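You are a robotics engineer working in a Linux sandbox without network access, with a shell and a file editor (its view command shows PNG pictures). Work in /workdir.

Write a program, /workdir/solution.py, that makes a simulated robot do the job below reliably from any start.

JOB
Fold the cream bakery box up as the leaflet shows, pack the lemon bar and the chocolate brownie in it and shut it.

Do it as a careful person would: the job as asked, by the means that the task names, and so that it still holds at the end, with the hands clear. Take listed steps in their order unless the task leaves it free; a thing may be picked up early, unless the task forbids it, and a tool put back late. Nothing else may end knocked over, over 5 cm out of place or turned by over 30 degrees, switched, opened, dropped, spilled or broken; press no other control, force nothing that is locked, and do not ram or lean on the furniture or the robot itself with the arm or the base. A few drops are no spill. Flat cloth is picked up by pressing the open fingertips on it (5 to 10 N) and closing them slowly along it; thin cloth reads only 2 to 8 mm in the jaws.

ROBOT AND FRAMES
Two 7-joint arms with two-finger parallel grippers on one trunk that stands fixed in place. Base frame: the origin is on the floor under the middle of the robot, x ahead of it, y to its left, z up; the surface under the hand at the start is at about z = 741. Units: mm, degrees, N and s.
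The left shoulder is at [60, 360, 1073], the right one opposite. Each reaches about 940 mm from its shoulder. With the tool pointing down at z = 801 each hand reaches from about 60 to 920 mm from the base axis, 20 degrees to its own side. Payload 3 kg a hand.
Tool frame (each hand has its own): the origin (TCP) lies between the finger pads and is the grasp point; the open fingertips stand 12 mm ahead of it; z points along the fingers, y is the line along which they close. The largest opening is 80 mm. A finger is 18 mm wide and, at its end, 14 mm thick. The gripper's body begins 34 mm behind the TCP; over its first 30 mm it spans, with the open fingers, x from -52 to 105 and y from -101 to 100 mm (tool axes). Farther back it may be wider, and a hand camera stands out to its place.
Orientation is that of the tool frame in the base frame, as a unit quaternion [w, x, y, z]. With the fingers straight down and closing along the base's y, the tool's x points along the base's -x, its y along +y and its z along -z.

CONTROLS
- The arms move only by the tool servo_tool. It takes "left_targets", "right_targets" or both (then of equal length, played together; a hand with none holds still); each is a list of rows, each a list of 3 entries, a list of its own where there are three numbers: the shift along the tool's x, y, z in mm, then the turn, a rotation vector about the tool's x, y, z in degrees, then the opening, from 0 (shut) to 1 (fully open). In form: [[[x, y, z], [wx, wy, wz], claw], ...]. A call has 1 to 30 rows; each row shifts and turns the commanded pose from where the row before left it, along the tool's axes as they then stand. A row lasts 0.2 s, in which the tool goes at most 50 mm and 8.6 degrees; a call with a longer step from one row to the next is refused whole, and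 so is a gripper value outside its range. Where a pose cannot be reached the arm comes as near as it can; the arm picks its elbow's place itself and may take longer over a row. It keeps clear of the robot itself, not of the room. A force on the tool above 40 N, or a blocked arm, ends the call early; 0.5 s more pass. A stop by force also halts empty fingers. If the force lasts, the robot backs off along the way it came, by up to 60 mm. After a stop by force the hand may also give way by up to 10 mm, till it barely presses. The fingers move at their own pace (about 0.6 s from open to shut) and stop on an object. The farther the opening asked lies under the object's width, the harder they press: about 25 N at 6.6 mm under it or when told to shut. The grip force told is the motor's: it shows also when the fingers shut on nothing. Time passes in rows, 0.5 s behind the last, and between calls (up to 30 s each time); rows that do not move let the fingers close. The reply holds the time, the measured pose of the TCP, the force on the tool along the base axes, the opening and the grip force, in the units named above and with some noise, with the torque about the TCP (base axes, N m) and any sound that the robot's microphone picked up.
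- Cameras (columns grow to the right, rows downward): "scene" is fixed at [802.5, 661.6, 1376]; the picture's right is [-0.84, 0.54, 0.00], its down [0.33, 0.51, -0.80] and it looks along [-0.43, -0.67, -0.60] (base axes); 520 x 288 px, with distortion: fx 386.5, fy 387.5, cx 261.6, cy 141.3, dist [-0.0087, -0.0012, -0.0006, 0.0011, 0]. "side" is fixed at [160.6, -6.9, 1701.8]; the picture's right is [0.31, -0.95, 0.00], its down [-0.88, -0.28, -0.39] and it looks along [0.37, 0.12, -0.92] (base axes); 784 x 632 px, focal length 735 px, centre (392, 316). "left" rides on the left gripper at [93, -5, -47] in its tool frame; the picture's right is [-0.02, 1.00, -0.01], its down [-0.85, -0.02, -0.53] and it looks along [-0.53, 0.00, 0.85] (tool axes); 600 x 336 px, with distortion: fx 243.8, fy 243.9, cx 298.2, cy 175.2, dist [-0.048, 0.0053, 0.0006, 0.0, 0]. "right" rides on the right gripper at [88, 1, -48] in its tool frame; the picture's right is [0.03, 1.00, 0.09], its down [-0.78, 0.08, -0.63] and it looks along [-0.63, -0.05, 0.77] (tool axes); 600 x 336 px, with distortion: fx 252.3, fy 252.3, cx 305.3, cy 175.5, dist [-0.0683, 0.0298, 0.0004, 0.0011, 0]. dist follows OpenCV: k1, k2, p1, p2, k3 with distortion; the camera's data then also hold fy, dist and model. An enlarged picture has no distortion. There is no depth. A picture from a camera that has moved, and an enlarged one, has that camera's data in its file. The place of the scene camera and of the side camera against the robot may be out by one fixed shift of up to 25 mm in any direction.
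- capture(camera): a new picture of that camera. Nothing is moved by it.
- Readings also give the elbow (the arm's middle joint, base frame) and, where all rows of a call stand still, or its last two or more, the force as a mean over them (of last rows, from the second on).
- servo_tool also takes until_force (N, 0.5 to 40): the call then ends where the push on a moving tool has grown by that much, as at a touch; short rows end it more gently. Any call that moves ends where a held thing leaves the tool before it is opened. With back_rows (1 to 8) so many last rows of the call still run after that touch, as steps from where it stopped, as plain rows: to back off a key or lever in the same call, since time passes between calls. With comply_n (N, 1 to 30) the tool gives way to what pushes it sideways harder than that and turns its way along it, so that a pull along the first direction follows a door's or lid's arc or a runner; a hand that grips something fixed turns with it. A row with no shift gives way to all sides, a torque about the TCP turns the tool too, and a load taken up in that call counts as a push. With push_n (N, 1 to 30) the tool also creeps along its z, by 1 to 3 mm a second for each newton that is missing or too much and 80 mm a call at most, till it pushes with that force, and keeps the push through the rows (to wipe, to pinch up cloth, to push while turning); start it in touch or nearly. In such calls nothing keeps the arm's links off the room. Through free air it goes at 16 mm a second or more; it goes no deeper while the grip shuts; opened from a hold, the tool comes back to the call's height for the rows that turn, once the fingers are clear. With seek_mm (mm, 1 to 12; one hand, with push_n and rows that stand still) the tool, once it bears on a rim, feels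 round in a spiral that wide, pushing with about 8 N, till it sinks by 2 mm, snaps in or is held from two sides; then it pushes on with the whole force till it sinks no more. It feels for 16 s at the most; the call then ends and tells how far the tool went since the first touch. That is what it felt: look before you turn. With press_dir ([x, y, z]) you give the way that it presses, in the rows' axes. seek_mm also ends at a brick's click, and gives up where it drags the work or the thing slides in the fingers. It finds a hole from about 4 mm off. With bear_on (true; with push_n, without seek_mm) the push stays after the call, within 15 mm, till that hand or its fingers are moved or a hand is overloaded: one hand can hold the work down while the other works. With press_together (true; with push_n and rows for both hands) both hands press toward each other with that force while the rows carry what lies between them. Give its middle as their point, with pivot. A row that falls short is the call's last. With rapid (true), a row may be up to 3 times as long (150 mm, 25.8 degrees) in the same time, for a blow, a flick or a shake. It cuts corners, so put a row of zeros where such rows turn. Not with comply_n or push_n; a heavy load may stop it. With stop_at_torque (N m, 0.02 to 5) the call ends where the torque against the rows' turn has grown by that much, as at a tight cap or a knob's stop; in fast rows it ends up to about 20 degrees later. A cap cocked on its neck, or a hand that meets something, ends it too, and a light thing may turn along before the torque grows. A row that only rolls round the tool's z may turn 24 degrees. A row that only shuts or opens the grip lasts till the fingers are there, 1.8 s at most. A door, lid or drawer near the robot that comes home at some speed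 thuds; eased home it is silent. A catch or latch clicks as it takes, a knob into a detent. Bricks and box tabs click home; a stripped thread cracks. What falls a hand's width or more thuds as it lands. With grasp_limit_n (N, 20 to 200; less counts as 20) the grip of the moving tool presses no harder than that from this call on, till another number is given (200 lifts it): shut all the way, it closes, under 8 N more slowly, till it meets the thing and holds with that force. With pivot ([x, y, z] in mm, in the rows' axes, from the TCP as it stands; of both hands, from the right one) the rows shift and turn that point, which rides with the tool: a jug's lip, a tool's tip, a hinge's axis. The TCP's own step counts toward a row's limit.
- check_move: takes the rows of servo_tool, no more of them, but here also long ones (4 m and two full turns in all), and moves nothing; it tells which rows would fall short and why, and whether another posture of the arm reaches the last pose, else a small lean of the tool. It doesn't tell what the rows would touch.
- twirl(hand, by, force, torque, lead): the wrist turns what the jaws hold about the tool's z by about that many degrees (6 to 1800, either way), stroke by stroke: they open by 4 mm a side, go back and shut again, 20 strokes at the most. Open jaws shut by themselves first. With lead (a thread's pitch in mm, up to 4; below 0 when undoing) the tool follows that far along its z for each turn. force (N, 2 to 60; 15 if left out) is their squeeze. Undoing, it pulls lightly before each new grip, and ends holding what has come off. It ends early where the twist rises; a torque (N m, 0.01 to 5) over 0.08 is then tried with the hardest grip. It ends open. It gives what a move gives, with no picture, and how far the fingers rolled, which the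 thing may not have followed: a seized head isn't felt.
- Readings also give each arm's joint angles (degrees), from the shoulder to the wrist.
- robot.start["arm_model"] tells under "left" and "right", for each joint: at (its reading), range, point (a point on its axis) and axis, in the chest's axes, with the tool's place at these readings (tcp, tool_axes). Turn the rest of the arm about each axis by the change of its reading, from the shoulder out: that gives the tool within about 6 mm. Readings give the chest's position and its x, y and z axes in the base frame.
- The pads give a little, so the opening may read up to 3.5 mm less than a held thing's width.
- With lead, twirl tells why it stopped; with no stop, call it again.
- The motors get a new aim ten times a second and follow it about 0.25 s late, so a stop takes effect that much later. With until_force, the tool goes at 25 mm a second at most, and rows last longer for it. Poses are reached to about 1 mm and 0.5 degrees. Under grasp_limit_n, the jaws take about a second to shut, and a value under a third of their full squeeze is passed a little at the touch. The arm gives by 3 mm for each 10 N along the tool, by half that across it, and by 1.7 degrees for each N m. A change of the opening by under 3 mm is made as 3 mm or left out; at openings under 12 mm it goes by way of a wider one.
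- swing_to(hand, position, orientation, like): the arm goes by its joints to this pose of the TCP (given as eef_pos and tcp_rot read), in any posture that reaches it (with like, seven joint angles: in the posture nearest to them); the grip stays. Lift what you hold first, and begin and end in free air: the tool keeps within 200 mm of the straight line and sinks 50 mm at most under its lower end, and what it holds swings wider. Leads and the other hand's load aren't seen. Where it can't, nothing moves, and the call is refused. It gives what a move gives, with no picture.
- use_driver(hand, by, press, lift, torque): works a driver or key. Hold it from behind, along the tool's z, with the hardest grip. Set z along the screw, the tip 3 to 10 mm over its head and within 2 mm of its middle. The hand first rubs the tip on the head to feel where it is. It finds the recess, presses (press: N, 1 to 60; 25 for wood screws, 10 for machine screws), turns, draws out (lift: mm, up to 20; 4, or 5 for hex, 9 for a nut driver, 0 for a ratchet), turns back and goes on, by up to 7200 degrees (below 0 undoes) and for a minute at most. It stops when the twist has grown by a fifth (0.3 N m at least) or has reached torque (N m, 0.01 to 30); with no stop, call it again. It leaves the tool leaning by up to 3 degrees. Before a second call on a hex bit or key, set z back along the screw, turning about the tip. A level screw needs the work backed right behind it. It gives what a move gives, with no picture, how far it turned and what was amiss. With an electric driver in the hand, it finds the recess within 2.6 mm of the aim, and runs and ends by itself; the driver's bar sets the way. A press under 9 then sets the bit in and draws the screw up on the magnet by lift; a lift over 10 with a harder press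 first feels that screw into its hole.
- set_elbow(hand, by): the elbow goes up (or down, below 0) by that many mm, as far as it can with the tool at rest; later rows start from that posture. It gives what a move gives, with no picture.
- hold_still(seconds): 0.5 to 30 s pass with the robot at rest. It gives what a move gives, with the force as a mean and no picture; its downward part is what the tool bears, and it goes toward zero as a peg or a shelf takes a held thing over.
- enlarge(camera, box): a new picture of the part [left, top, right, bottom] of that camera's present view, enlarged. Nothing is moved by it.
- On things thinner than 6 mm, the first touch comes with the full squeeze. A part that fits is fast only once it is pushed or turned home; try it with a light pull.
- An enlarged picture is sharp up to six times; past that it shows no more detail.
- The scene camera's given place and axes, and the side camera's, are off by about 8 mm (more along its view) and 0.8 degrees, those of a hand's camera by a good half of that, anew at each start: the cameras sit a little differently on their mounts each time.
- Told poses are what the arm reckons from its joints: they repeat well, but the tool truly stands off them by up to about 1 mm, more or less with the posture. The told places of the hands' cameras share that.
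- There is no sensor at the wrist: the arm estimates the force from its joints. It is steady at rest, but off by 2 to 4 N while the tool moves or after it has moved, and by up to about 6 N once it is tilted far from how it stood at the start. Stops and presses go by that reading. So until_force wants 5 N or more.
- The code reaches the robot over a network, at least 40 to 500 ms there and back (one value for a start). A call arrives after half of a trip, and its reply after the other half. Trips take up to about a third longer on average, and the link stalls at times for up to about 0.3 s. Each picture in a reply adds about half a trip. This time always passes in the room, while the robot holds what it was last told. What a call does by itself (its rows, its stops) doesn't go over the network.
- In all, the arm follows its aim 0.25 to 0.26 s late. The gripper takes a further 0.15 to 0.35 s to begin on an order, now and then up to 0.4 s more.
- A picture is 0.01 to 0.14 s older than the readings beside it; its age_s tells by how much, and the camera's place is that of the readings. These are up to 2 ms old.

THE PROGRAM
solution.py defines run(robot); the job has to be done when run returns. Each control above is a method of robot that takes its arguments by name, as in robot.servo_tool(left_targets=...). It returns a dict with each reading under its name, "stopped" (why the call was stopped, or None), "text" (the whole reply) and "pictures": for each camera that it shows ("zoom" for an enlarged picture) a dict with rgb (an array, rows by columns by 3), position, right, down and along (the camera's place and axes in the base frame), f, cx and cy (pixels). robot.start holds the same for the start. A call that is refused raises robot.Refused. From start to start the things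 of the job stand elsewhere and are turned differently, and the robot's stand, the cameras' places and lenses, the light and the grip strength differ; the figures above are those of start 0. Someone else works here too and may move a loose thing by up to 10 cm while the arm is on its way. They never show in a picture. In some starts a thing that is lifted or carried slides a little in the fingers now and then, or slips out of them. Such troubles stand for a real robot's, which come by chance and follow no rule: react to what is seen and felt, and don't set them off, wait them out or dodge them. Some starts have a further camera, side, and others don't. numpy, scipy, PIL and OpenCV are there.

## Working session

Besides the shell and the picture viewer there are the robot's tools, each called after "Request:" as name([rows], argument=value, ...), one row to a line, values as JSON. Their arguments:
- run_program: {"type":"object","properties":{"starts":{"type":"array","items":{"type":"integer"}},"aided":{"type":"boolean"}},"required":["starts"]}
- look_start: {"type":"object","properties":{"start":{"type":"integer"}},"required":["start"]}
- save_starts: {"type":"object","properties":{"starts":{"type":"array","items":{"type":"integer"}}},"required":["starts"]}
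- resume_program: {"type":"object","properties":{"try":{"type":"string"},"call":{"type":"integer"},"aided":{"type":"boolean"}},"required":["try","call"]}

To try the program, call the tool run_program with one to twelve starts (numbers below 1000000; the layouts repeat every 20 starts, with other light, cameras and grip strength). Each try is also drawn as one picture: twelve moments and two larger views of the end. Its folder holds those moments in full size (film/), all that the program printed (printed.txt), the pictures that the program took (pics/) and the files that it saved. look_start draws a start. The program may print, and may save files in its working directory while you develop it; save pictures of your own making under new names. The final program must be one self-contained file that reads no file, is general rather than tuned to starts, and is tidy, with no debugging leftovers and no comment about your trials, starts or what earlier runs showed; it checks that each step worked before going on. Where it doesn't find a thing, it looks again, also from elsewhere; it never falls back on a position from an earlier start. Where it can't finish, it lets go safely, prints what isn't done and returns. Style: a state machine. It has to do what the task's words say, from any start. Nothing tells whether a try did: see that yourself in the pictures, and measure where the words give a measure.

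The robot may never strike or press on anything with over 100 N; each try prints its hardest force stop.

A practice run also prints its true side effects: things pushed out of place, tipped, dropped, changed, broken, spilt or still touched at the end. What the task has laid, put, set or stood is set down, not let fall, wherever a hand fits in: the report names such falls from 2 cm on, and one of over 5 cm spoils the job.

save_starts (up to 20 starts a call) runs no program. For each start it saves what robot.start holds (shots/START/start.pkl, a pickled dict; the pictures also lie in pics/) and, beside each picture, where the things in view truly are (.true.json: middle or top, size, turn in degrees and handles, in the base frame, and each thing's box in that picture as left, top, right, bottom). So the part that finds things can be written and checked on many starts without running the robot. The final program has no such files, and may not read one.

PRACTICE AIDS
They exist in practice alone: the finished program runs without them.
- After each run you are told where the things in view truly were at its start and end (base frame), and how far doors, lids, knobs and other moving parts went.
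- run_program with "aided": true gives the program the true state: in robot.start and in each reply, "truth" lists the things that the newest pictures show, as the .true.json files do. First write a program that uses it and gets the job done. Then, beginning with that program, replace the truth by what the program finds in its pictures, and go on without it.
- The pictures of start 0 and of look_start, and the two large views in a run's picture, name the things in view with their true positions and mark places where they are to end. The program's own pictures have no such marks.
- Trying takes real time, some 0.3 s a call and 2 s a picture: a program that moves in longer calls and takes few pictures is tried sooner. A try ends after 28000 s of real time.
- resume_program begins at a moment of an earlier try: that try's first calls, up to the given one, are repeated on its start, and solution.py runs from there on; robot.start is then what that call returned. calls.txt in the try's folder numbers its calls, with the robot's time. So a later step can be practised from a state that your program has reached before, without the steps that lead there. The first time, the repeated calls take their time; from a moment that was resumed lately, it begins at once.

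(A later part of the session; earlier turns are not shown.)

```bash
cd /workdir && wc -l src/*.py && cat src/a_head.py src/b_model.py src/c_vision.py
```

```text
   89 src/a_head.py
  141 src/b_model.py
  210 src/c_vision.py
  159 src/d_plan.py
  203 src/e_arms.py
  323 src/f_job.py
  118 src/f_pack.py
  102 src/g_job2.py
   45 src/h_run.py
 1390 total
"""Fold the bakery box, pack the lemon bar and the brownie in it and shut it.

Box frame: origin on the table under the middle of the box's floor, u across the box, v toward its
front wall, z up.  The right hand works on the +u side, the left hand on the -u side.
Lengths are in mm, angles in degrees.
"""
import re
from contextlib import suppress
from itertools import product

import cv2
import numpy as np
from numpy.linalg import inv, norm
from scipy.spatial.transform import Rotation

LEFT, RIGHT = HANDS = ("left", "right")
HAND_ON = {-1: LEFT, 1: RIGHT}
DOWN = np.diag([-1.0, 1.0, -1.0])
FINGER = 14.0             # thickness of a fingertip
TIP = (0, 0, 12)          # tool point between the fingertips
OUTER = (0, 54, 12)       # outer edge of one open fingertip
HOVER = 65.0              # height of the fingertips between steps


class Trouble(Exception):
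    """A step did not go as planned."""


class Bump(Trouble):
    """A move was stopped by force."""


# ------------------------------------------------------------------ geometry

def sin(a):
    return np.sin(np.radians(a))


def cos(a):
    return np.cos(np.radians(a))


def rot(axis, a):
    return Rotation.from_euler(axis, a, degrees=True).as_matrix()


def spin(vector):
    return Rotation.from_rotvec(vector, degrees=True).as_matrix()


def unspin(R):
    return Rotation.from_matrix(R).as_rotvec(degrees=True)


def down(yaw):
    """Orientation of a tool that points straight down."""
    return rot("z", yaw) @ DOWN


def pose(p, R=np.eye(3)):
    T = np.eye(4)
    T[:3, :3], T[:3, 3] = R, p
    return T


def placed(x, y, yaw, z):
    return pose([x, y, z], rot("z", yaw))


def shifted(T, d):
    return pose(T[:3, 3] + d, T[:3, :3])


def about(point, R):
    return pose(point - R @ point, R)


def apply(T, points):
    return np.asarray(points, float) @ T[:3, :3].T + T[:3, 3]


def wrap(a, period=360):
    return (a + period / 2) % period - period / 2


def span(half, step):
    return np.arange(-(half // step), half // step + 1) * step


# ------------------------------------------------------------------ models of the things

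CARD = 3.0
BOARD = 10.0
BAR = np.array([100.0, 48.0, 27.0])
LEMON, BROWNIE = "lemon bar", "brownie"


def mirrored(half):
    return half + [(-u, v) for u, v in half[::-1]]


def cut_pattern():
    """name: (parent, point on the crease, direction away from the parent, outline), all in the flat blank."""
    panels = {
        "floor": (None, None, None, mirrored([(81.5, -76.5), (81.5, 76.5)])),
        "front": ("floor", (0, 76.5), (0, 1), mirrored([(82.8, 76.5), (82.8, 120)])),
        "rim": ("front", (0, 120), (0, 1), mirrored([(78.7, 120), (78.7, 127)])),
        "inner": ("rim", (0, 127), (0, 1), mirrored([(78.3, 127), (75.8, 169.3)])),
        "back": ("floor", (0, -76.5), (0, -1), mirrored([(81.3, -119.3), (81.3, -76.5)])),
        "lid": ("back", (0, -119.3), (0, -1), mirrored([(77, -262.5), (77, -119.3)])),
        "flap": ("lid", (0, -262.5), (0, -1), mirrored([(60, -296.3), (71.5, -262.5)])),
    }
    for s in (-1, 1):
        def half(*points):
            return [(s * u, v) for u, v in points]
        panels["side", s] = ("floor", (s * 81.5, 0), (s, 0),
                             half((81.5, -73.5), (124.6, -73.5), (124.6, 73.5), (81.5, 73.5)))
        panels["wing", s] = ("lid", (s * 77, 0), (s, 0),
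                             half((77, -254.5), (111.4, -242), (111.4, -164), (106, -148), (93, -133), (77, -126)))
        for e, end in ((1, 129.8), (-1, -123.3)):
            panels["ear", s, e] = (("side", s), (0, e * 73.5), (0, e),
                                   half((84.5, e * 73.5), (122.6, e * 73.5), (122.6, end - e * 20), (112.4, end), (84.5, end)))
    return panels


PANELS = cut_pattern()
SLOTS = [[(s * 26.5, 68.2), (s * 62.7, 68.2), (s * 62.7, 72.4), (s * 26.5, 72.4)] for s in (-1, 1)]
CHAINED = {"front": "inner", "back": "lid"}    # creases that move together
LIMITS = {"side": (0, 100), "ear": (-30, 135)}    # angles at which these panels can come to rest


def family(name):
    """A panel and all that hang on it."""
    return [name] + [n for child, panel in PANELS.items() if panel[0] == name for n in family(child)]


def ring(outline, z):
    return np.c_[outline, np.full(len(outline), z)]


def along(starts, ends, pitch):
    """Sample points and unit tangents on the given segments."""
    points, tangents = [], []
    for a, b in zip(starts, ends):
        n = int(round(norm(b - a) / pitch))
        points += [a + (b - a) * (k + 0.5) / n for k in range(n)]
        tangents += [(b - a) / norm(b - a)] * n
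    return np.array(points), np.array(tangents)


def around(corners, pitch=5):
    return along(corners, np.roll(corners, -1, 0), pitch)


class Shape:
    """Edge samples of a thing, with the convex faces that can hide them."""

    def __init__(self):
        self.points, self.tangents, self.owners, self.faces = np.empty((0, 3)), np.empty((0, 3)), [], []

    def add(self, owner, points, tangents, T=np.eye(4)):
        self.points = np.r_[self.points, apply(T, points)]
        self.tangents = np.r_[self.tangents, tangents @ T[:3, :3].T]
        self.owners += [owner] * len(points)

    def part(self, owners):
        return np.array([o in owners for o in self.owners])

    def visible(self, eye):
        seen = np.ones(len(self.points), bool)
        for face in self.faces:
            normal = np.cross(face[1] - face[0], face[2] - face[1])
            normal /= norm(normal)
            above, eye_above = (self.points - face[0]) @ normal, (eye - face[0]) @ normal
            behind = np.flatnonzero(seen & (above * np.sign(eye_above) < -0.3))
            p = self.points[behind]
            hit = p + (eye - p) * (above[behind] / (above[behind] - eye_above))[:, None]
            inward = np.cross(normal, np.roll(face, -1, 0) - face)
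            seen[behind] = (hit @ inward.T < (face * inward).sum(1)).any(1)
        return seen


def panel_edges(name):
    """Samples on both faces of a panel, and for each the panel whose crease it lies on, if any."""
    rings = [ring(PANELS[name][3], z) for z in (0, CARD)] + [ring(s, CARD) for s in SLOTS if name == "floor"]
    points, tangents = map(np.concatenate, zip(*map(around, rings)))
    creases = {}
    for other, (parent, origin, out, outline) in PANELS.items():
        if parent is not None and name in (other, parent):
            low, high = np.min(outline, 0) - 0.1, np.max(outline, 0) + 0.1
            within = ((points[:, :2] > low) & (points[:, :2] < high)).all(1)
            creases[other] = within & (abs((points[:, :2] - origin) @ out) < 0.1)
    return points, tangents, creases


EDGES = {name: panel_edges(name) for name in PANELS}


def box_shape(folds, sharp=None):
    """The box with the given fold angles; the rim's two creases are taken to be bent alike.

    Only the creases in `sharp` (the well folded ones) show as edges.
    """
    sharp = [name for name in folds if folds[name] > 40] if sharp is None else list(sharp)
    folds, sharp = {**folds, "rim": folds.get("inner", 0.0)}, sharp + ["rim"] * ("inner" in sharp)
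    shape, frames = Shape(), {}
    for name, (parent, origin, out, outline) in PANELS.items():
        T = np.eye(4)
        if parent is not None:
            axis = np.array([out[1], -out[0], 0])
            T = frames[parent] @ about(np.r_[origin, CARD / 2], spin(axis * folds.get(name, 0.0)))
        frames[name] = T
        points, tangents, creases = EDGES[name]
        keep = ~np.any([on & (other not in sharp) for other, on in creases.items()], 0)
        shape.add(name, points[keep], tangents[keep], T)
        shape.faces += [apply(T, ring(outline, z)) for z in (0, CARD)]
    return shape


def block_shape(size):
    """A block that stands on z = 0, its length along x."""
    foot, top = (ring(mirrored([(0.5, -0.5), (0.5, 0.5)]), z) * BAR for z in (0, 1))
    shape = Shape()
    for owner, (points, tangents) in (("foot", around(foot, 4)), ("top", around(top, 4)), ("post", along(foot, top, 4))):
        shape.add(owner, points * size / BAR, tangents)
    walls = [np.array([foot[i - 1], foot[i], top[i], top[i - 1]]) for i in range(4)]
    shape.faces = [face * size / BAR for face in [top] + walls]
    return shape


# ------------------------------------------------------------------ finding models in pictures

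SEEN = 0.45               # least edge support of a thing that counts as found
BAR_SURE, BAR_LIKELY = 0.86, 0.66    # the same for a bar, whose plain outline is more easily mimicked
WIDE_WINDOWS = (7, 7, 6, 6, 5, 5, 4, 4, 3, 3, 2, 2, 1.5, 1.5, 1.5)


class View:
    """One picture of a hand camera, with its map of oriented edges.

    `mounts` holds each camera's correction (shift and turn in its own axes) and is shared by all views.
    """

    def __init__(self, picture, hand, tool, opening, mounts):
        self.hand, self.mounts = hand, mounts
        self.told = pose(picture["position"], spin(unspin(np.c_[picture["right"], picture["down"], picture["along"]])))
        self.focal = np.array([picture["f"], picture.get("fy", picture["f"])], np.float32)
        self.centre = np.array([picture["cx"], picture["cy"]], np.float32)
        K = np.r_[np.c_[np.diag(self.focal), self.centre], [[0, 0, 1]]]
        rgb = np.asarray(picture["rgb"], np.float32)
        maps = cv2.initUndistortRectifyMap(K, np.array(picture.get("dist", [0.0] * 5)), None, K, rgb.shape[1::-1], cv2.CV_32F)
        self.rgb = cv2.remap(rgb, *maps, cv2.INTER_LINEAR, borderMode=cv2.BORDER_REPLICATE)
        self.clear = cv2.remap(np.ones(rgb.shape[:2], np.uint8), *maps, cv2.INTER_NEAREST)
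        for s in (-1, 1):
            finger = [(x, s * (opening / 2 + y), z) for x in (-11, 11) for y, z in ((-3, 14), (17, 14), (-3, -36), (32, -36))]
            outline = cv2.convexHull(self.pixels(apply(inv(self.told) @ tool, finger)).astype(np.int32))
            cv2.fillConvexPoly(self.clear, outline, 0)
        shade = np.log(cv2.GaussianBlur(self.rgb, (0, 0), 0.7) + 20)
        gx, gy = (cv2.Scharr(shade, cv2.CV_32F, *d) / 32 for d in ((1, 0), (0, 1)))
        doubled = np.dstack([(gx * gx - gy * gy).mean(2), 2 * (gx * gy).mean(2)])
        slope = np.sqrt(norm(doubled, axis=2))
        noise = 3 * np.median(slope) + 0.004
        self.edges = doubled * (self.clear * np.sqrt(np.minimum(slope / noise, 4)) / (slope ** 2 + noise ** 2))[..., None]

    def camera(self):
        mount = self.mounts[self.hand]
        return self.told @ pose(mount[:3], spin(mount[3:]))

    def pixels(self, points):
        """Project points that are given in the camera's axes."""
        return points[..., :2] / np.maximum(points[..., 2:], 5) * self.focal + self.centre

    def trace(self, points, tangents):
        """Pixels and unit normals of edge samples that are given in the camera's axes."""
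        run = tangents[..., :2] * points[..., 2:] - points[..., :2] * tangents[..., 2:]
        run = run / (np.hypot(run[..., :1], run[..., 1:]) + 1e-6)
        return self.pixels(points), np.stack([-run[..., 1], run[..., 0]], -1)

    def field(self, blur):
        """Edge map and clear-view mask; a blurred edge keeps its height."""
        edges = cv2.GaussianBlur(self.edges, (0, 0), blur) * np.hypot(1, blur / 1.5) if blur else self.edges
        return np.dstack([edges, self.clear]).astype(np.float32)

    def colours(self, points):
        """Colour at base-frame points (rows x columns x 3), and whether each is in clear view."""
        pixels = self.pixels(apply(inv(self.camera()), points))
        return sample(self.rgb, pixels), sample(self.clear, pixels) > 0


def sample(image, pixels):
    return cv2.remap(image, np.ascontiguousarray(pixels, np.float32), None, cv2.INTER_LINEAR)


def response(field, pixels, normals):
    """How strong an edge with these normals is at these pixels, and whether they are in clear view."""
    values, nx, ny = sample(field, pixels), normals[..., 0], normals[..., 1]
    return values[..., 0] * (nx * nx - ny * ny) + values[..., 1] * 2 * nx * ny, values[..., 2]


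def scores(views, shape, place, xs=(0,), ys=(0,), yaws=(0,), blur=0.0, every=1, only=True):
    """Edge support of a shape on a grid of offsets (yaw, x, y) from a place; `blur` is in mm."""
    x, y, yaw, z = place
    offsets = np.array([(a, b, 0) for a in xs for b in ys], np.float32)
    total, count, possible = np.zeros((len(yaws), len(offsets))), 0, 1
    for view in views:
        camera = view.camera()
        field = view.field(blur * view.focal[0] / norm(camera[:3, 3] - [x, y, z]))
        moves, clear = (offsets @ camera[:3, :3]).astype(np.float32)[:, None], np.zeros_like(total)
        for i, turn in enumerate(yaws):
            T = inv(camera) @ placed(x, y, yaw + turn, z)
            if i % 4 == 0:
                seen = np.flatnonzero(shape.visible(inv(T)[:3, 3]) & only)[::every]
            if len(seen):
                points = apply(T, shape.points[seen]).astype(np.float32) + moves
                strength, ok = response(field, *view.trace(points, (shape.tangents[seen] @ T[:3, :3].T).astype(np.float32)))
                total[i] += strength.sum(1)
                clear[i] = ok.sum(1)
        count, possible = count + clear, possible + len(seen)
    return (total / (0.75 * count + 0.25 * possible)).reshape(len(yaws), len(xs), len(ys))


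def search(views, shape, place, reach, turn, step, only=True):
    """The best supported place within `reach` mm and `turn` degrees, on a grid of about `step` mm."""
    radius = np.sqrt((shape.points[:, :2] ** 2).sum(1).mean())
    xs, yaws = span(reach, step), span(turn, np.degrees(step / radius))
    table = scores(views, shape, place, xs, xs, yaws, blur=0.5 * step, every=1 + int(step // 2), only=only)
    k, i, j = np.unravel_index(table.argmax(), table.shape)
    return np.add(place, [xs[i], xs[j], yaws[k], 0])


def snap(views, model, start, slack, windows=(3, 3, 2.5, 2, 2, 1.5, 1.5, 1.5)):
    """Pull a model onto the nearest edges.

    model(q) gives a shape and its pose in the base frame; `slack` is how far each parameter may be off.
    """
    q, slack, steps = np.array(start, float), np.array(slack, float), np.arange(-7, 7.1, 0.5)
    fields = [view.field(0) for view in views]

    def traces(q, seen=None):
        shape, T = model(q)
        Ts = [inv(view.camera()) @ T for view in views]
        seen = seen or [shape.visible(inv(T)[:3, 3]) for T in Ts]
        return [v.trace(apply(T, shape.points[s]), shape.tangents[s] @ T[:3, :3].T) for v, T, s in zip(views, Ts, seen)], seen

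    for window in windows:
        now, seen = traces(q)
        profile = np.concatenate([response(f, p[:, None] + steps[:, None] * n[:, None], n[:, None])[0]
                                  for f, (p, n) in zip(fields, now)])
        pull = np.maximum(profile, 0) ** 2 * np.exp(-0.5 * (steps / window) ** 2)
        miss, weight = pull @ steps / (pull.sum(1) + 1e-6), np.minimum(pull.max(1), 1)
        pixels, normals = map(np.concatenate, zip(*now))
        J = np.array([((np.concatenate([p for p, _ in traces(q + 0.01 * d, seen)[0]]) - pixels) * normals).sum(1) * 100
                      for d in np.diag(slack)]).T
        JW = J.T * weight / 10
        q += slack * np.linalg.solve(JW @ J + np.eye(len(q)), 1.3 * JW @ miss - (q - start) / slack)
    model(q)
    return q


def find_box(views, place, folds, creases):
    """Edge support, place and folds of the box; the named creases may stand at any angle."""
    shape = box_shape(folds)
    sure = ~shape.part([name for crease in creases for name in family(crease)])
    near, far = (search(views, shape, p, 10, 4, 2.5, sure) for p in (place, search(views, shape, place, 130, 36, 10)))
    fits = [fit_box(views, p, guess, creases) for p in [near] + [far] * int(norm(far - near) > 5)
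            for guess in [folds] + [guess_fold(views, p, folds, crease) for crease in creases]]
    return max(fits, key=lambda fit: fit[0])


def guess_fold(views, place, folds, crease):
    """The folds with this crease at its best supported angle."""
    def support(angles):
        shape = box_shape({**folds, **angles})
        return scores(views, shape, place, blur=len(angles), only=shape.part(family(crease))).item()

    if crease in CHAINED:
        options = [{crease: a, CHAINED[crease]: b} for a in range(0, 100, 5) for b in range(0, 100, 5)]
    else:
        options = [{crease: a} for a in range(*LIMITS.get(crease[0], (0, 135)), 3)]
    return {**folds, **max(options, key=support)}


def fit_box(views, place, folds, creases):
    folds = dict(folds)
    moved = [name for crease in creases for name in {crease, CHAINED.get(crease, crease)}]
    moved += [name for name in PANELS if name[0] == "ear" and PANELS[name][0] in creases]
    sharp = [name for name in folds if folds[name] > 40]

    def model(q):
        folds.update(zip(moved, q[3:]))
        return box_shape(folds, sharp), placed(*q[:3], place[3])

    q = snap(views, model, [*place[:3], *[folds.get(name, 0) for name in moved]], [4, 4, 2] + [8] * len(moved))
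    place = np.r_[q[:3], place[3]]
    return scores(views, model(q)[0], place).item(), place, folds


def find_bars(views, centre, reach, levels, least):
    """The lemon bar (pale top) and the brownie near `centre`, each as x, y, yaw, z, length, width, height."""
    def sized(q):
        return np.r_[q[:4], q[4] * BAR[:2] / BAR[0], q[5]]

    xs, yaws, found = span(reach, 5), np.arange(0, 180, 7.5), []
    table = scores(views, block_shape(BAR), [*centre, 0, levels[0]], xs, xs, yaws, blur=2.5, every=2)
    for _ in range(6):
        k, i, j = np.unravel_index(table.argmax(), table.shape)
        table[:, np.hypot(*np.meshgrid(xs - xs[i], xs - xs[j], indexing="ij")) < 35] = 0
        for z, length in product(levels, (BAR[0] - 5, BAR[0] + 5)):
            bar = sized(snap(views, lambda q: (block_shape(sized(q)[4:]), placed(*q[:4])),
                             np.r_[centre + xs[[i, j]], yaws[k], z, length, BAR[2]], [5, 5, 6, 1, 4, 1], WIDE_WINDOWS))
            found.append((scores(views, block_shape(bar[4:]), bar[:4]).item(), bar))
    bars = {}
    for support, bar in sorted(found, key=lambda item: -item[0]):
        if support > least and all(gap(bar, other) > -4 for other in bars.values()):
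            bars.setdefault(LEMON if paleness(views, bar) > 0.62 else BROWNIE, bar)
    return bars


def footprint(bar, scale=0.5):
    """A grid of points on a bar's top."""
    grid = np.dstack([*np.meshgrid(np.linspace(-scale, scale, 15), np.linspace(-scale, scale, 7)), np.ones((7, 15))])
    return apply(placed(*bar[:4]), grid * bar[4:])


def distance(points, bar):
    """Least level distance of the points from a bar; below zero inside it."""
    out = abs(apply(inv(placed(*bar[:4])), points)[..., :2]) - bar[4:6] / 2
    return (norm(np.maximum(out, 0), axis=-1) + np.minimum(out.max(-1), 0)).min()


def gap(bar, other):
    return distance(footprint(bar), other)


def paleness(views, bar):
    """Brightness of a bar's top against the brightest in the picture."""
    tops = [(view.colours(footprint(bar, 0.35)), np.percentile(view.rgb[..., 1], 98)) for view in views]
    return np.median(np.concatenate([colour[clear][:, 1] / white for (colour, clear), white in tops] + [[0]]))
```

```bash
cd /workdir && cat src/d_plan.py src/e_arms.py
```

```text
# ------------------------------------------------------------------ where to work

SHOULDERS = {LEFT: np.array([60.0, 360.0]), RIGHT: np.array([60.0, -360.0])}
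REACH = (335.0, 780.0)
SPREAD_FROM = 380.0       # nearer to the shoulder than this, a spread elbow flips the wrist over
TRUNK_FRONT = 195.0
LEAFLET_LEAN = 0.5        # the leaflet stands beyond the box and leans away by so much for each mm of height
BOARD_RADIUS = 150.0


def disc(radius):
    return cv2.getStructuringElement(cv2.MORPH_ELLIPSE, (2 * radius + 1,) * 2)


def wrist_gap(left, arrival, right):
    """Room between the left wrist and the motor that stands out from the right one, for arrays of tool points.

    The right elbow is spread, if it can be, where that hand arrives.
    """
    left, arrival, right, *shoulders = (p @ [1, 1j] for p in (left, arrival, right, *SHOULDERS.values()))
    roll = np.radians(np.interp(abs(arrival - shoulders[1]), [SPREAD_FROM, SPREAD_FROM + 15], [0, 25]))
    motor = right + (right - shoulders[1]) / abs(right - shoulders[1]) * (-88 + 85j) * np.exp(1j * roll)
    wrist = left - 88 * (left - shoulders[0]) / abs(left - shoulders[0])
    return np.minimum(abs(left - motor), abs(wrist - motor)) - 100


class Needs:
    """What a step needs round the box, as points of the box frame.

    card: corners of the box; tips: fingertips, which need table under them; bulk: outermost points of the
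    hands, with their height; hands: pairs of left and right tool points; abreast: those pairs for which
    the right forearm has to pass beside the left hand, with the point that the right hand moves on to, if any.
    """

    def __init__(self, card=(), tips=(), bulk=(), hands=(), abreast=()):
        self.card, self.tips, self.bulk, self.hands, self.abreast = map(list, (card, tips, bulk, hands, abreast))

    def __add__(self, other):
        return Needs(**{name: value + getattr(other, name) for name, value in vars(self).items()})


TRAY = Needs(card=mirrored([(0, 79), (42, 79), (84, 79), (84, 40), (84, 0), (84, -76), (111, -160), (111, -242), (60, -296)]),
             tips=[(0, 0), (0, -110)], hands=[((-54, 70), (54, -112))])
BLANK = TRAY + Needs(card=mirrored([(0, 171), (38, 171), (77, 171), (114, 130), (125, 105), (125, 50), (125, 0), (125, -110)]),
                     hands=[((-54, 100), (54, -112))])
FOR_SIDES = BLANK + Needs(tips=[(-140, 30), (150, -30)], bulk=[(285, -15, 50)],
                          hands=[((-185, 35), (185, -35))], abreast=[((-102, 35), (69, -35)), ((-69, 35), (102, -35))])
FOR_EARS = TRAY + Needs(card=[(77, 171), (-77, 171), (-170, 140), (175, 110)], bulk=[(190, 135, 55), (255, 50, 50)],
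                        hands=[((-145, -123), (145, -123))], abreast=[((-114, 141), (78, 100)), ((-90, -99), (124, -171))])
FOR_FRONT = TRAY + Needs(card=[(77, 171), (-77, 171)], tips=[(0, 222)], bulk=[(20, 295, 50)], hands=[((0, 195), (54, -41))])
FOR_WINGS = TRAY + Needs(tips=[(-122, -187), (135, -230)], bulk=[(271, -210, 50)],
                         hands=[((-171, -178), (171, -228))], abreast=[((-122, -178), (69, -248)), ((-69, -158), (122, -228))])
FOR_FLAP = TRAY + Needs(tips=[(26, -307)], abreast=[((-45, -161), (35, -324), (35, -255))])
FOR_LID = TRAY + Needs(tips=[(-70, 80), (-60, -60)],
                       bulk=[(140, 20, 55), (232, 62, 70), (180, 65, 80), (240, 25, 120), (190, 30, 130), (-40, 230, 70)],
                       hands=[((35, 0), (77, -215)), ((-235, 70), (205, 40))], abreast=[((-125, 90), (90, 46))])


class Tabletop:
    """Map of the free table round the flat blank, and the table's near edge."""

    CELL = 4.0
    CORNER = np.array([120.0, -760.0])

    def __init__(self, views, place):
        self.cells = np.dstack(np.indices((230, 340))) * self.CELL + self.CORNER
        card = np.zeros(self.cells.shape[:2], np.uint8)
        for face in box_shape({}).faces:
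            cv2.fillConvexPoly(card, self.index(apply(placed(*place), face)[:, :2]).round().astype(np.int32), 1)
        self.card = cv2.dilate(card, disc(4)) > 0
        rough = self.outlines(views, place[3]) & ~self.card
        self.edge_x, self.edge_slope = self.near_edge(rough, place[0])
        free = cv2.morphologyEx(np.uint8(~rough | (self.support(self.cells) < 16)), cv2.MORPH_OPEN, disc(8))
        labels = cv2.connectedComponents(free & np.uint8(self.support(self.cells) > 24))[1]
        column, row = self.index(place[:2]).astype(int)
        free = np.uint8((labels == labels[row, column]) | (free > 0) & (self.support(self.cells) <= 24))
        inside, outside = (cv2.distanceTransform(m, cv2.DIST_L2, 5) for m in (free, 1 - free))
        self.clearance = (inside - outside + 1) * self.CELL
        self.bars_at = self.pale_on_dark(views, place[3] + BOARD + BAR[2])

    def index(self, xy):
        return ((xy - self.CORNER) / self.CELL)[..., ::-1]

    def blend(self, views, z, measure):
        """Mean of measure(log colour) over the views, seen on the plane at height z; near views count most."""
        points = np.dstack([self.cells, np.full(self.cells.shape[:2], z)])
        total = weights = 0
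        for view in views:
            colour, clear = view.colours(points)
            weight = cv2.erode(np.uint8(clear), disc(4)) * (500 / norm(points - view.camera()[:3, 3], axis=2)) ** 6
            total, weights = total + weight * measure(np.log(colour + 20), np.float32(clear)), weights + weight
        return total / np.where(weights > 0, weights, np.nan)

    def outlines(self, views, z):
        """Cells on the outline of anything, or not seen at all."""
        def slope(shade, clear):
            shade = cv2.GaussianBlur(shade, (0, 0), 1.2)
            return np.hypot(cv2.Scharr(shade, -1, 1, 0), cv2.Scharr(shade, -1, 0, 1)).max(2) / 32
        _, labels, stats, _ = cv2.connectedComponentsWithStats(np.uint8(~(self.blend(views, z, slope) < 0.038)))
        return (labels > 0) & (stats[labels, cv2.CC_STAT_AREA] > 60)

    def near_edge(self, rough, limit):
        """The straight outline before the blank that has smooth table all along its far side."""
        xs, slopes, ys = np.arange(TRUNK_FRONT + 25, limit - 40, 2), span(0.25, 0.005), np.arange(-550, 250, 5)
        lines = np.stack(np.broadcast_arrays(xs[:, None, None] + slopes[:, None] * ys, ys), -1)
        border = np.where(self.card, 0.5, rough & ~np.roll(rough, -7, 0))
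        share = sample(np.float32(border), self.index(lines).reshape(-1, len(ys), 2)).mean(1).reshape(len(xs), -1)
        i, j = np.nonzero(share > 0.9 * share.max())
        first = xs[i] > xs[i].max() - 18
        return xs[i[first]].mean(), slopes[j[first]].mean()

    def pale_on_dark(self, views, z):
        """Middle of the dark thing on the table that has the palest patch on it: the board with the lemon bar."""
        def contrast(shade, clear):
            surround = cv2.GaussianBlur(shade[..., 1] * clear, (0, 0), 10) / (cv2.GaussianBlur(clear, (0, 0), 10) + 1e-6)
            return cv2.GaussianBlur(shade[..., 1], (0, 0), 3) - surround
        things = (self.clearance < 0) & (self.support(self.cells) > 10) & (norm(self.cells - SHOULDERS[LEFT], axis=2) < REACH[1])
        paleness = cv2.GaussianBlur(np.nan_to_num(self.blend(views, z, contrast)) * things, (0, 0), 2)
        spot = self.cells.reshape(-1, 2)[paleness.argmax()]
        for _ in range(4):
            spot = self.cells[things & (norm(self.cells - spot, axis=2) < 120)].mean(0)
        return spot

    def support(self, xy):
        return xy[..., 0] - self.edge_x - self.edge_slope * xy[..., 1]

    def room(self, xy):
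        column, row = np.moveaxis(self.index(xy).round().astype(int), -1, 0)
        return self.clearance[row.clip(0, self.clearance.shape[0] - 1), column.clip(0, self.clearance.shape[1] - 1)]

    def margins(self, needs, places):
        """For each place (x, y, yaw) of the box, by how many mm each need is met."""
        c, s = cos(places[:, 2]), sin(places[:, 2])

        def at(u, v):
            return places[:, :2] + np.c_[c * u - s * v, s * u + c * v]

        margins = [np.minimum(self.room(at(*p)), at(*p)[:, 0] - TRUNK_FRONT) for p in needs.card]
        margins += [np.minimum(self.room(at(*p)), self.support(at(*p))) for p in needs.tips]
        for u, v, z in needs.bulk:
            foot = at(u, v) - [LEAFLET_LEAN * z, 0]
            margins.append(np.maximum(self.room(foot), BOARD_RADIUS - norm(foot - self.bars_at, axis=1)))
        for pair in needs.hands + needs.abreast:
            for hand, p in zip(HANDS, pair):
                distance = norm(at(*p) - SHOULDERS[hand], axis=1)
                margins.append(np.minimum(distance - REACH[0], REACH[1] - distance))
        margins += [wrist_gap(at(*left), at(*rights[0]), at(*rights[-1])) for left, *rights in needs.abreast]
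        return np.array(margins)

    def margin(self, needs, place):
        return self.margins(needs, np.array([place])).min()

    def best_place(self, needs, near, reach, yaws, enough):
        """The place with the widest margin, up to `enough`; of those, the one nearest to `near`."""
        places = np.stack(np.meshgrid(near[0] + span(reach, 6), near[1] + span(reach, 6), yaws), -1).reshape(-1, 3)
        way = norm((places - near[:3]) * [1, 1, 2], axis=1)
        return places[np.argmax(np.minimum(self.margins(needs, places).min(0), enough) - 0.03 * way)]


# ------------------------------------------------------------------ the arms

UPRIGHT, SPREAD = (2, 0.0), (4, -25.0)    # elbow postures, each fixed by the angle of one joint


def forward(model, joints):
    """Tool pose, joint points and joint axes in the chest's axes."""
    T, points, axes = np.eye(4), [], []
    for point, axis, angle in zip(np.array(model["point"]), np.array(model["axis"]), joints - model["at"]):
        points.append(apply(T, point))
        axes.append(T[:3, :3] @ axis)
        T = T @ about(point, spin(axis * angle))
    return T @ pose(model["tcp"], np.array(model["tool_axes"]).T), np.array(points), np.array(axes)


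def inverse(model, hand, goal, posture):
    """Joint angles that reach a tool pose (in the chest's axes) in the given posture, or None."""
    s, (low, high) = -1 if hand == LEFT else 1, np.array(model["range"]).T
    bearing, yaw = (s * np.degrees(np.arctan2(y, x)) for x, y in (goal[:2, 3] - SHOULDERS[hand], -goal[:2, 0]))
    swivel, free = 50 * (posture == SPREAD), np.arange(7) != posture[0]
    q = np.array([bearing - 0.9 * swivel, 30, swivel, 125, 0, 30, wrap(bearing - yaw + 45) - 45])
    q[posture[0]] = posture[1]
    for _ in range(60):
        T, points, axes = forward(model, q)
        miss = np.r_[(goal - T)[:3, 3] / 300, np.radians(unspin(goal[:3, :3] @ T[:3, :3].T))]
        if abs(miss).max() < 2e-3:
            return q
        J = np.r_[np.cross(axes, T[:3, 3] - points).T / 300, axes.T] * free
        step = np.degrees(np.linalg.solve(J.T @ J + 1e-4 * np.eye(7), J.T @ miss))
        q = np.clip(q + step / max(1, abs(step).max() / 20), low + 1, high - 1)
    return None


class Arms:
    """Keeps each hand's commanded pose and plays waypoints: poses, or pairs of a pose and an opening."""

    def __init__(self, robot):
        self.robot, self.reading, self.model = robot, robot.start, robot.start["arm_model"]
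        self.opening = {hand: min(80.0, self.width(hand)) for hand in HANDS}
        self.mounts = {hand: np.zeros(6) for hand in HANDS}
        self.aim, self.clicks = {}, 0
        self.resync(*HANDS)

    def if_possible(self):
        return suppress(Trouble, self.robot.Refused)

    def measured(self, hand):
        return pose(self.reading[hand + "_eef_pos"], Rotation.from_quat(np.roll(self.reading[hand + "_tcp_rot"], -1)).as_matrix())

    def width(self, hand):
        return self.reading[hand + "_grip_width"]

    def squeeze(self, hand):
        return self.reading[hand + "_gripper_force"]

    def lag(self, hand):
        """How far the hand is held off its aim; it shows contact more finely than the force does."""
        return (self.measured(hand) - self.aim[hand])[:3, 3]

    def astray(self, hand, shift, turn):
        return norm(self.lag(hand)) > shift or norm(unspin((inv(self.aim[hand]) @ self.measured(hand))[:3, :3])) > turn

    def resync(self, *hands):
        self.aim.update({hand: self.measured(hand) for hand in hands})

    def wait(self, seconds):
        self.reading = self.robot.hold_still(seconds=seconds)

    def view(self, hand):
        picture = self.robot.capture(camera=hand)["pictures"][hand]
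        return View(picture, hand, self.measured(hand), self.width(hand), self.mounts)

    def paths(self, waypoints, opening, step, turn):
        """Each hand's pose and opening for every row; the hands pass their waypoints together."""
        paths = {hand: [(self.aim[hand], self.opening[hand] if opening is None else opening)] for hand in waypoints}
        for goals in zip(*waypoints.values()):
            legs = []
            for path, goal in zip(paths.values(), goals):
                (A, before), (B, after) = path[-1], goal if isinstance(goal, tuple) else (goal, path[-1][1])
                legs.append(((B - A)[:3, 3], unspin(A[:3, :3].T @ B[:3, :3]), after - before))
            rows = int(np.ceil(max(max(1, norm(shift) / step, norm(twist) / turn) for shift, twist, _ in legs)))
            for path, (shift, twist, widening) in zip(paths.values(), legs):
                A, before = path[-1]
                path += [(pose(A[:3, 3] + s * shift, A[:3, :3] @ spin(s * twist)), before + s * widening)
                         for s in np.linspace(0, 1, rows + 1)[1:]]
        return {hand: path[1:] for hand, path in paths.items()}

    def row(self, hand, T, opening):
        change = inv(self.aim[hand]) @ T
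        shift, twist = change[:3, 3].round(1), unspin(change[:3, :3]).round(1)
        self.aim[hand], self.opening[hand] = self.aim[hand] @ pose(shift, spin(twist)), opening
        return [shift.tolist(), twist.tolist(), float(np.clip(opening / 80, 0, 1))]

    def move(self, waypoints, opening=None, step=30, turn=7, **options):
        """Play the waypoints of one or both hands; `step` and `turn` are the most per row."""
        paths = self.paths(waypoints, opening, step, turn)
        done, length = 0, max(map(len, paths.values()))
        while done < length:
            rows = range(done, min(length, done + 30))
            targets = {hand + "_targets": [self.row(hand, *path[i]) for i in rows] for hand, path in paths.items()}
            self.reading = self.robot.servo_tool(**targets, **options)
            self.clicks += self.reading["text"].partition("heard:")[2].count("click")
            why, done = self.reading["stopped"], rows.stop
            if why:
                self.resync(*HANDS)
                if "left the tool" not in why:
                    raise Bump("a hand met something")
                done = rows.start + int((re.findall(r"row (\d+)", why) or [len(rows)])[0])
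            elif any(self.astray(hand, 14, 5) for hand in paths):
                self.resync(*paths)
                raise Trouble("a hand fell short of its aim")

    def go(self, hand, *waypoints, **options):
        self.move({hand: waypoints}, **options)

    def grip(self, hand, opening):
        self.go(hand, self.aim[hand], self.aim[hand], opening=opening, grasp_limit_n=200)

    def land(self, hand, T, ease=0.0):
        """Creep into contact.  The first touch of something hard may stop the move; then aim higher by `ease`."""
        for stops in range(3):
            with suppress(Bump):
                return self.go(hand, shifted(T, [0, 0, stops * ease]), step=0.7)
        raise Bump("a finger could not get down to its place")

    def rise(self, hand, z, step=20):
        if self.aim[hand][2, 3] < z - 1:
            self.go(hand, shifted(self.aim[hand], [0, 0, z - self.aim[hand][2, 3]]), step=step)

    def set_posture(self, hand, posture):
        """Swing the elbow with the tool in free air.  Small swings keep the tool near its place."""
        T, now = self.aim[hand], np.array(self.reading[hand + "_joint angles"])
        joints = inverse(self.model[hand], hand, shifted(T, np.negative(self.reading["chest position"])), posture)
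        if joints is None or abs(joints - now).max() < 10:
            return
        orientation = np.roll(Rotation.from_matrix(T[:3, :3]).as_quat(), 1).tolist()
        with suppress(self.robot.Refused):
            for like in np.linspace(now, joints, 2 + int(abs(joints - now).max() / 40))[1:]:
                self.reading = self.robot.swing_to(hand=hand, position=T[:3, 3].tolist(), orientation=orientation, like=like.tolist())

    def hover(self, **waypoints):
        """Take the hands to places in free air."""
        self.move({hand: [waypoint] for hand, waypoint in waypoints.items()})
        self.wait(0.5)
        self.resync(*[hand for hand in waypoints if self.astray(hand, 2, 1)])


class Stroke:
    """One fingertip at work on one crease: x runs outward from the crease, z up from the table."""

    def __init__(self, arms, hand, frame, R, tip, length):
        self.arms, self.hand, self.frame, self.tip, self.length = arms, hand, frame.copy(), np.array(tip, float), length
        self.R = R @ rot("x", 2 * np.sign(tip[1])) @ rot("y", -1.5)

    def at(self, x, z):
        return pose(apply(self.frame, [x, 0, z]) - self.R @ self.tip, self.R)

    def felt(self):
        return apply(inv(self.frame) @ self.arms.measured(self.hand), self.tip)

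    def go(self, *points, step):
        self.arms.go(self.hand, *[self.at(*p) for p in points], step=step)

    def above(self):
        return self.at(self.length + 6, 15), 2 * (abs(self.tip[1]) - FINGER)

    def land(self):
        """Touch the table just beyond the cut edge."""
        self.go((self.length + 6, 4), step=6)
        self.arms.land(self.hand, self.at(self.length + 6, -2.2))
        if self.felt()[2] > CARD + 1:
            raise Trouble("the finger came down on something")
        self.frame[2, 3] += self.felt()[2]

    def lift_edge(self):
        """Press on the cut edge, take it up by friction until the crease sets, and slip under it."""
        L, outward = self.length, self.frame[:3, 0]
        self.go((L + 5, -1.2), (L - 4, -1.2), step=1)
        for _ in range(3):
            held_off = self.arms.lag(self.hand) @ outward
            if held_off > 2:
                break
            self.arms.go(self.hand, shifted(self.arms.aim[self.hand], outward * (held_off - 4.2)), step=1)
        self.frame[:3, 3] += outward * (self.felt()[0] + 0.5 - L)
        deeper, arc = (2, np.linspace(0, 42, 15)) if L < 50 else (0, np.linspace(0, 42, 20))
        self.go(*[(L * cos(a) - 4.5 - deeper * min(1, a / 30), L * sin(a) - 1.2) for a in arc], step=5)
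        self.frame[:3, 3] -= outward
        self.go((L * cos(25), L * sin(25) - 3), (L + 3, L * sin(12)), (L + 3, max(1.5, L * sin(10) - 8)), step=8)

    def bend(self, angle, dwell):
        """Sweep the panel up and over to `angle`, and let it spring back."""
        L, r = self.length, self.length - 6

        def face(a):
            return r * cos(a) + 1.5 * sin(a), 1.5 + r * sin(a) - 1.5 * cos(a)

        self.go(*[(L * cos(a) + 1.5 * sin(a) - np.interp(a, [10, 50], [3, 1]), max(1.5, L * sin(a) - 8))
                  for a in np.linspace(10, 65, 15)], step=5)
        self.go(*map(face, np.linspace(80, angle, 12)), step=2.5)
        self.arms.wait(dwell)
        self.go(*map(face, np.linspace(angle, 95, 8)), (20, r), step=8)
```

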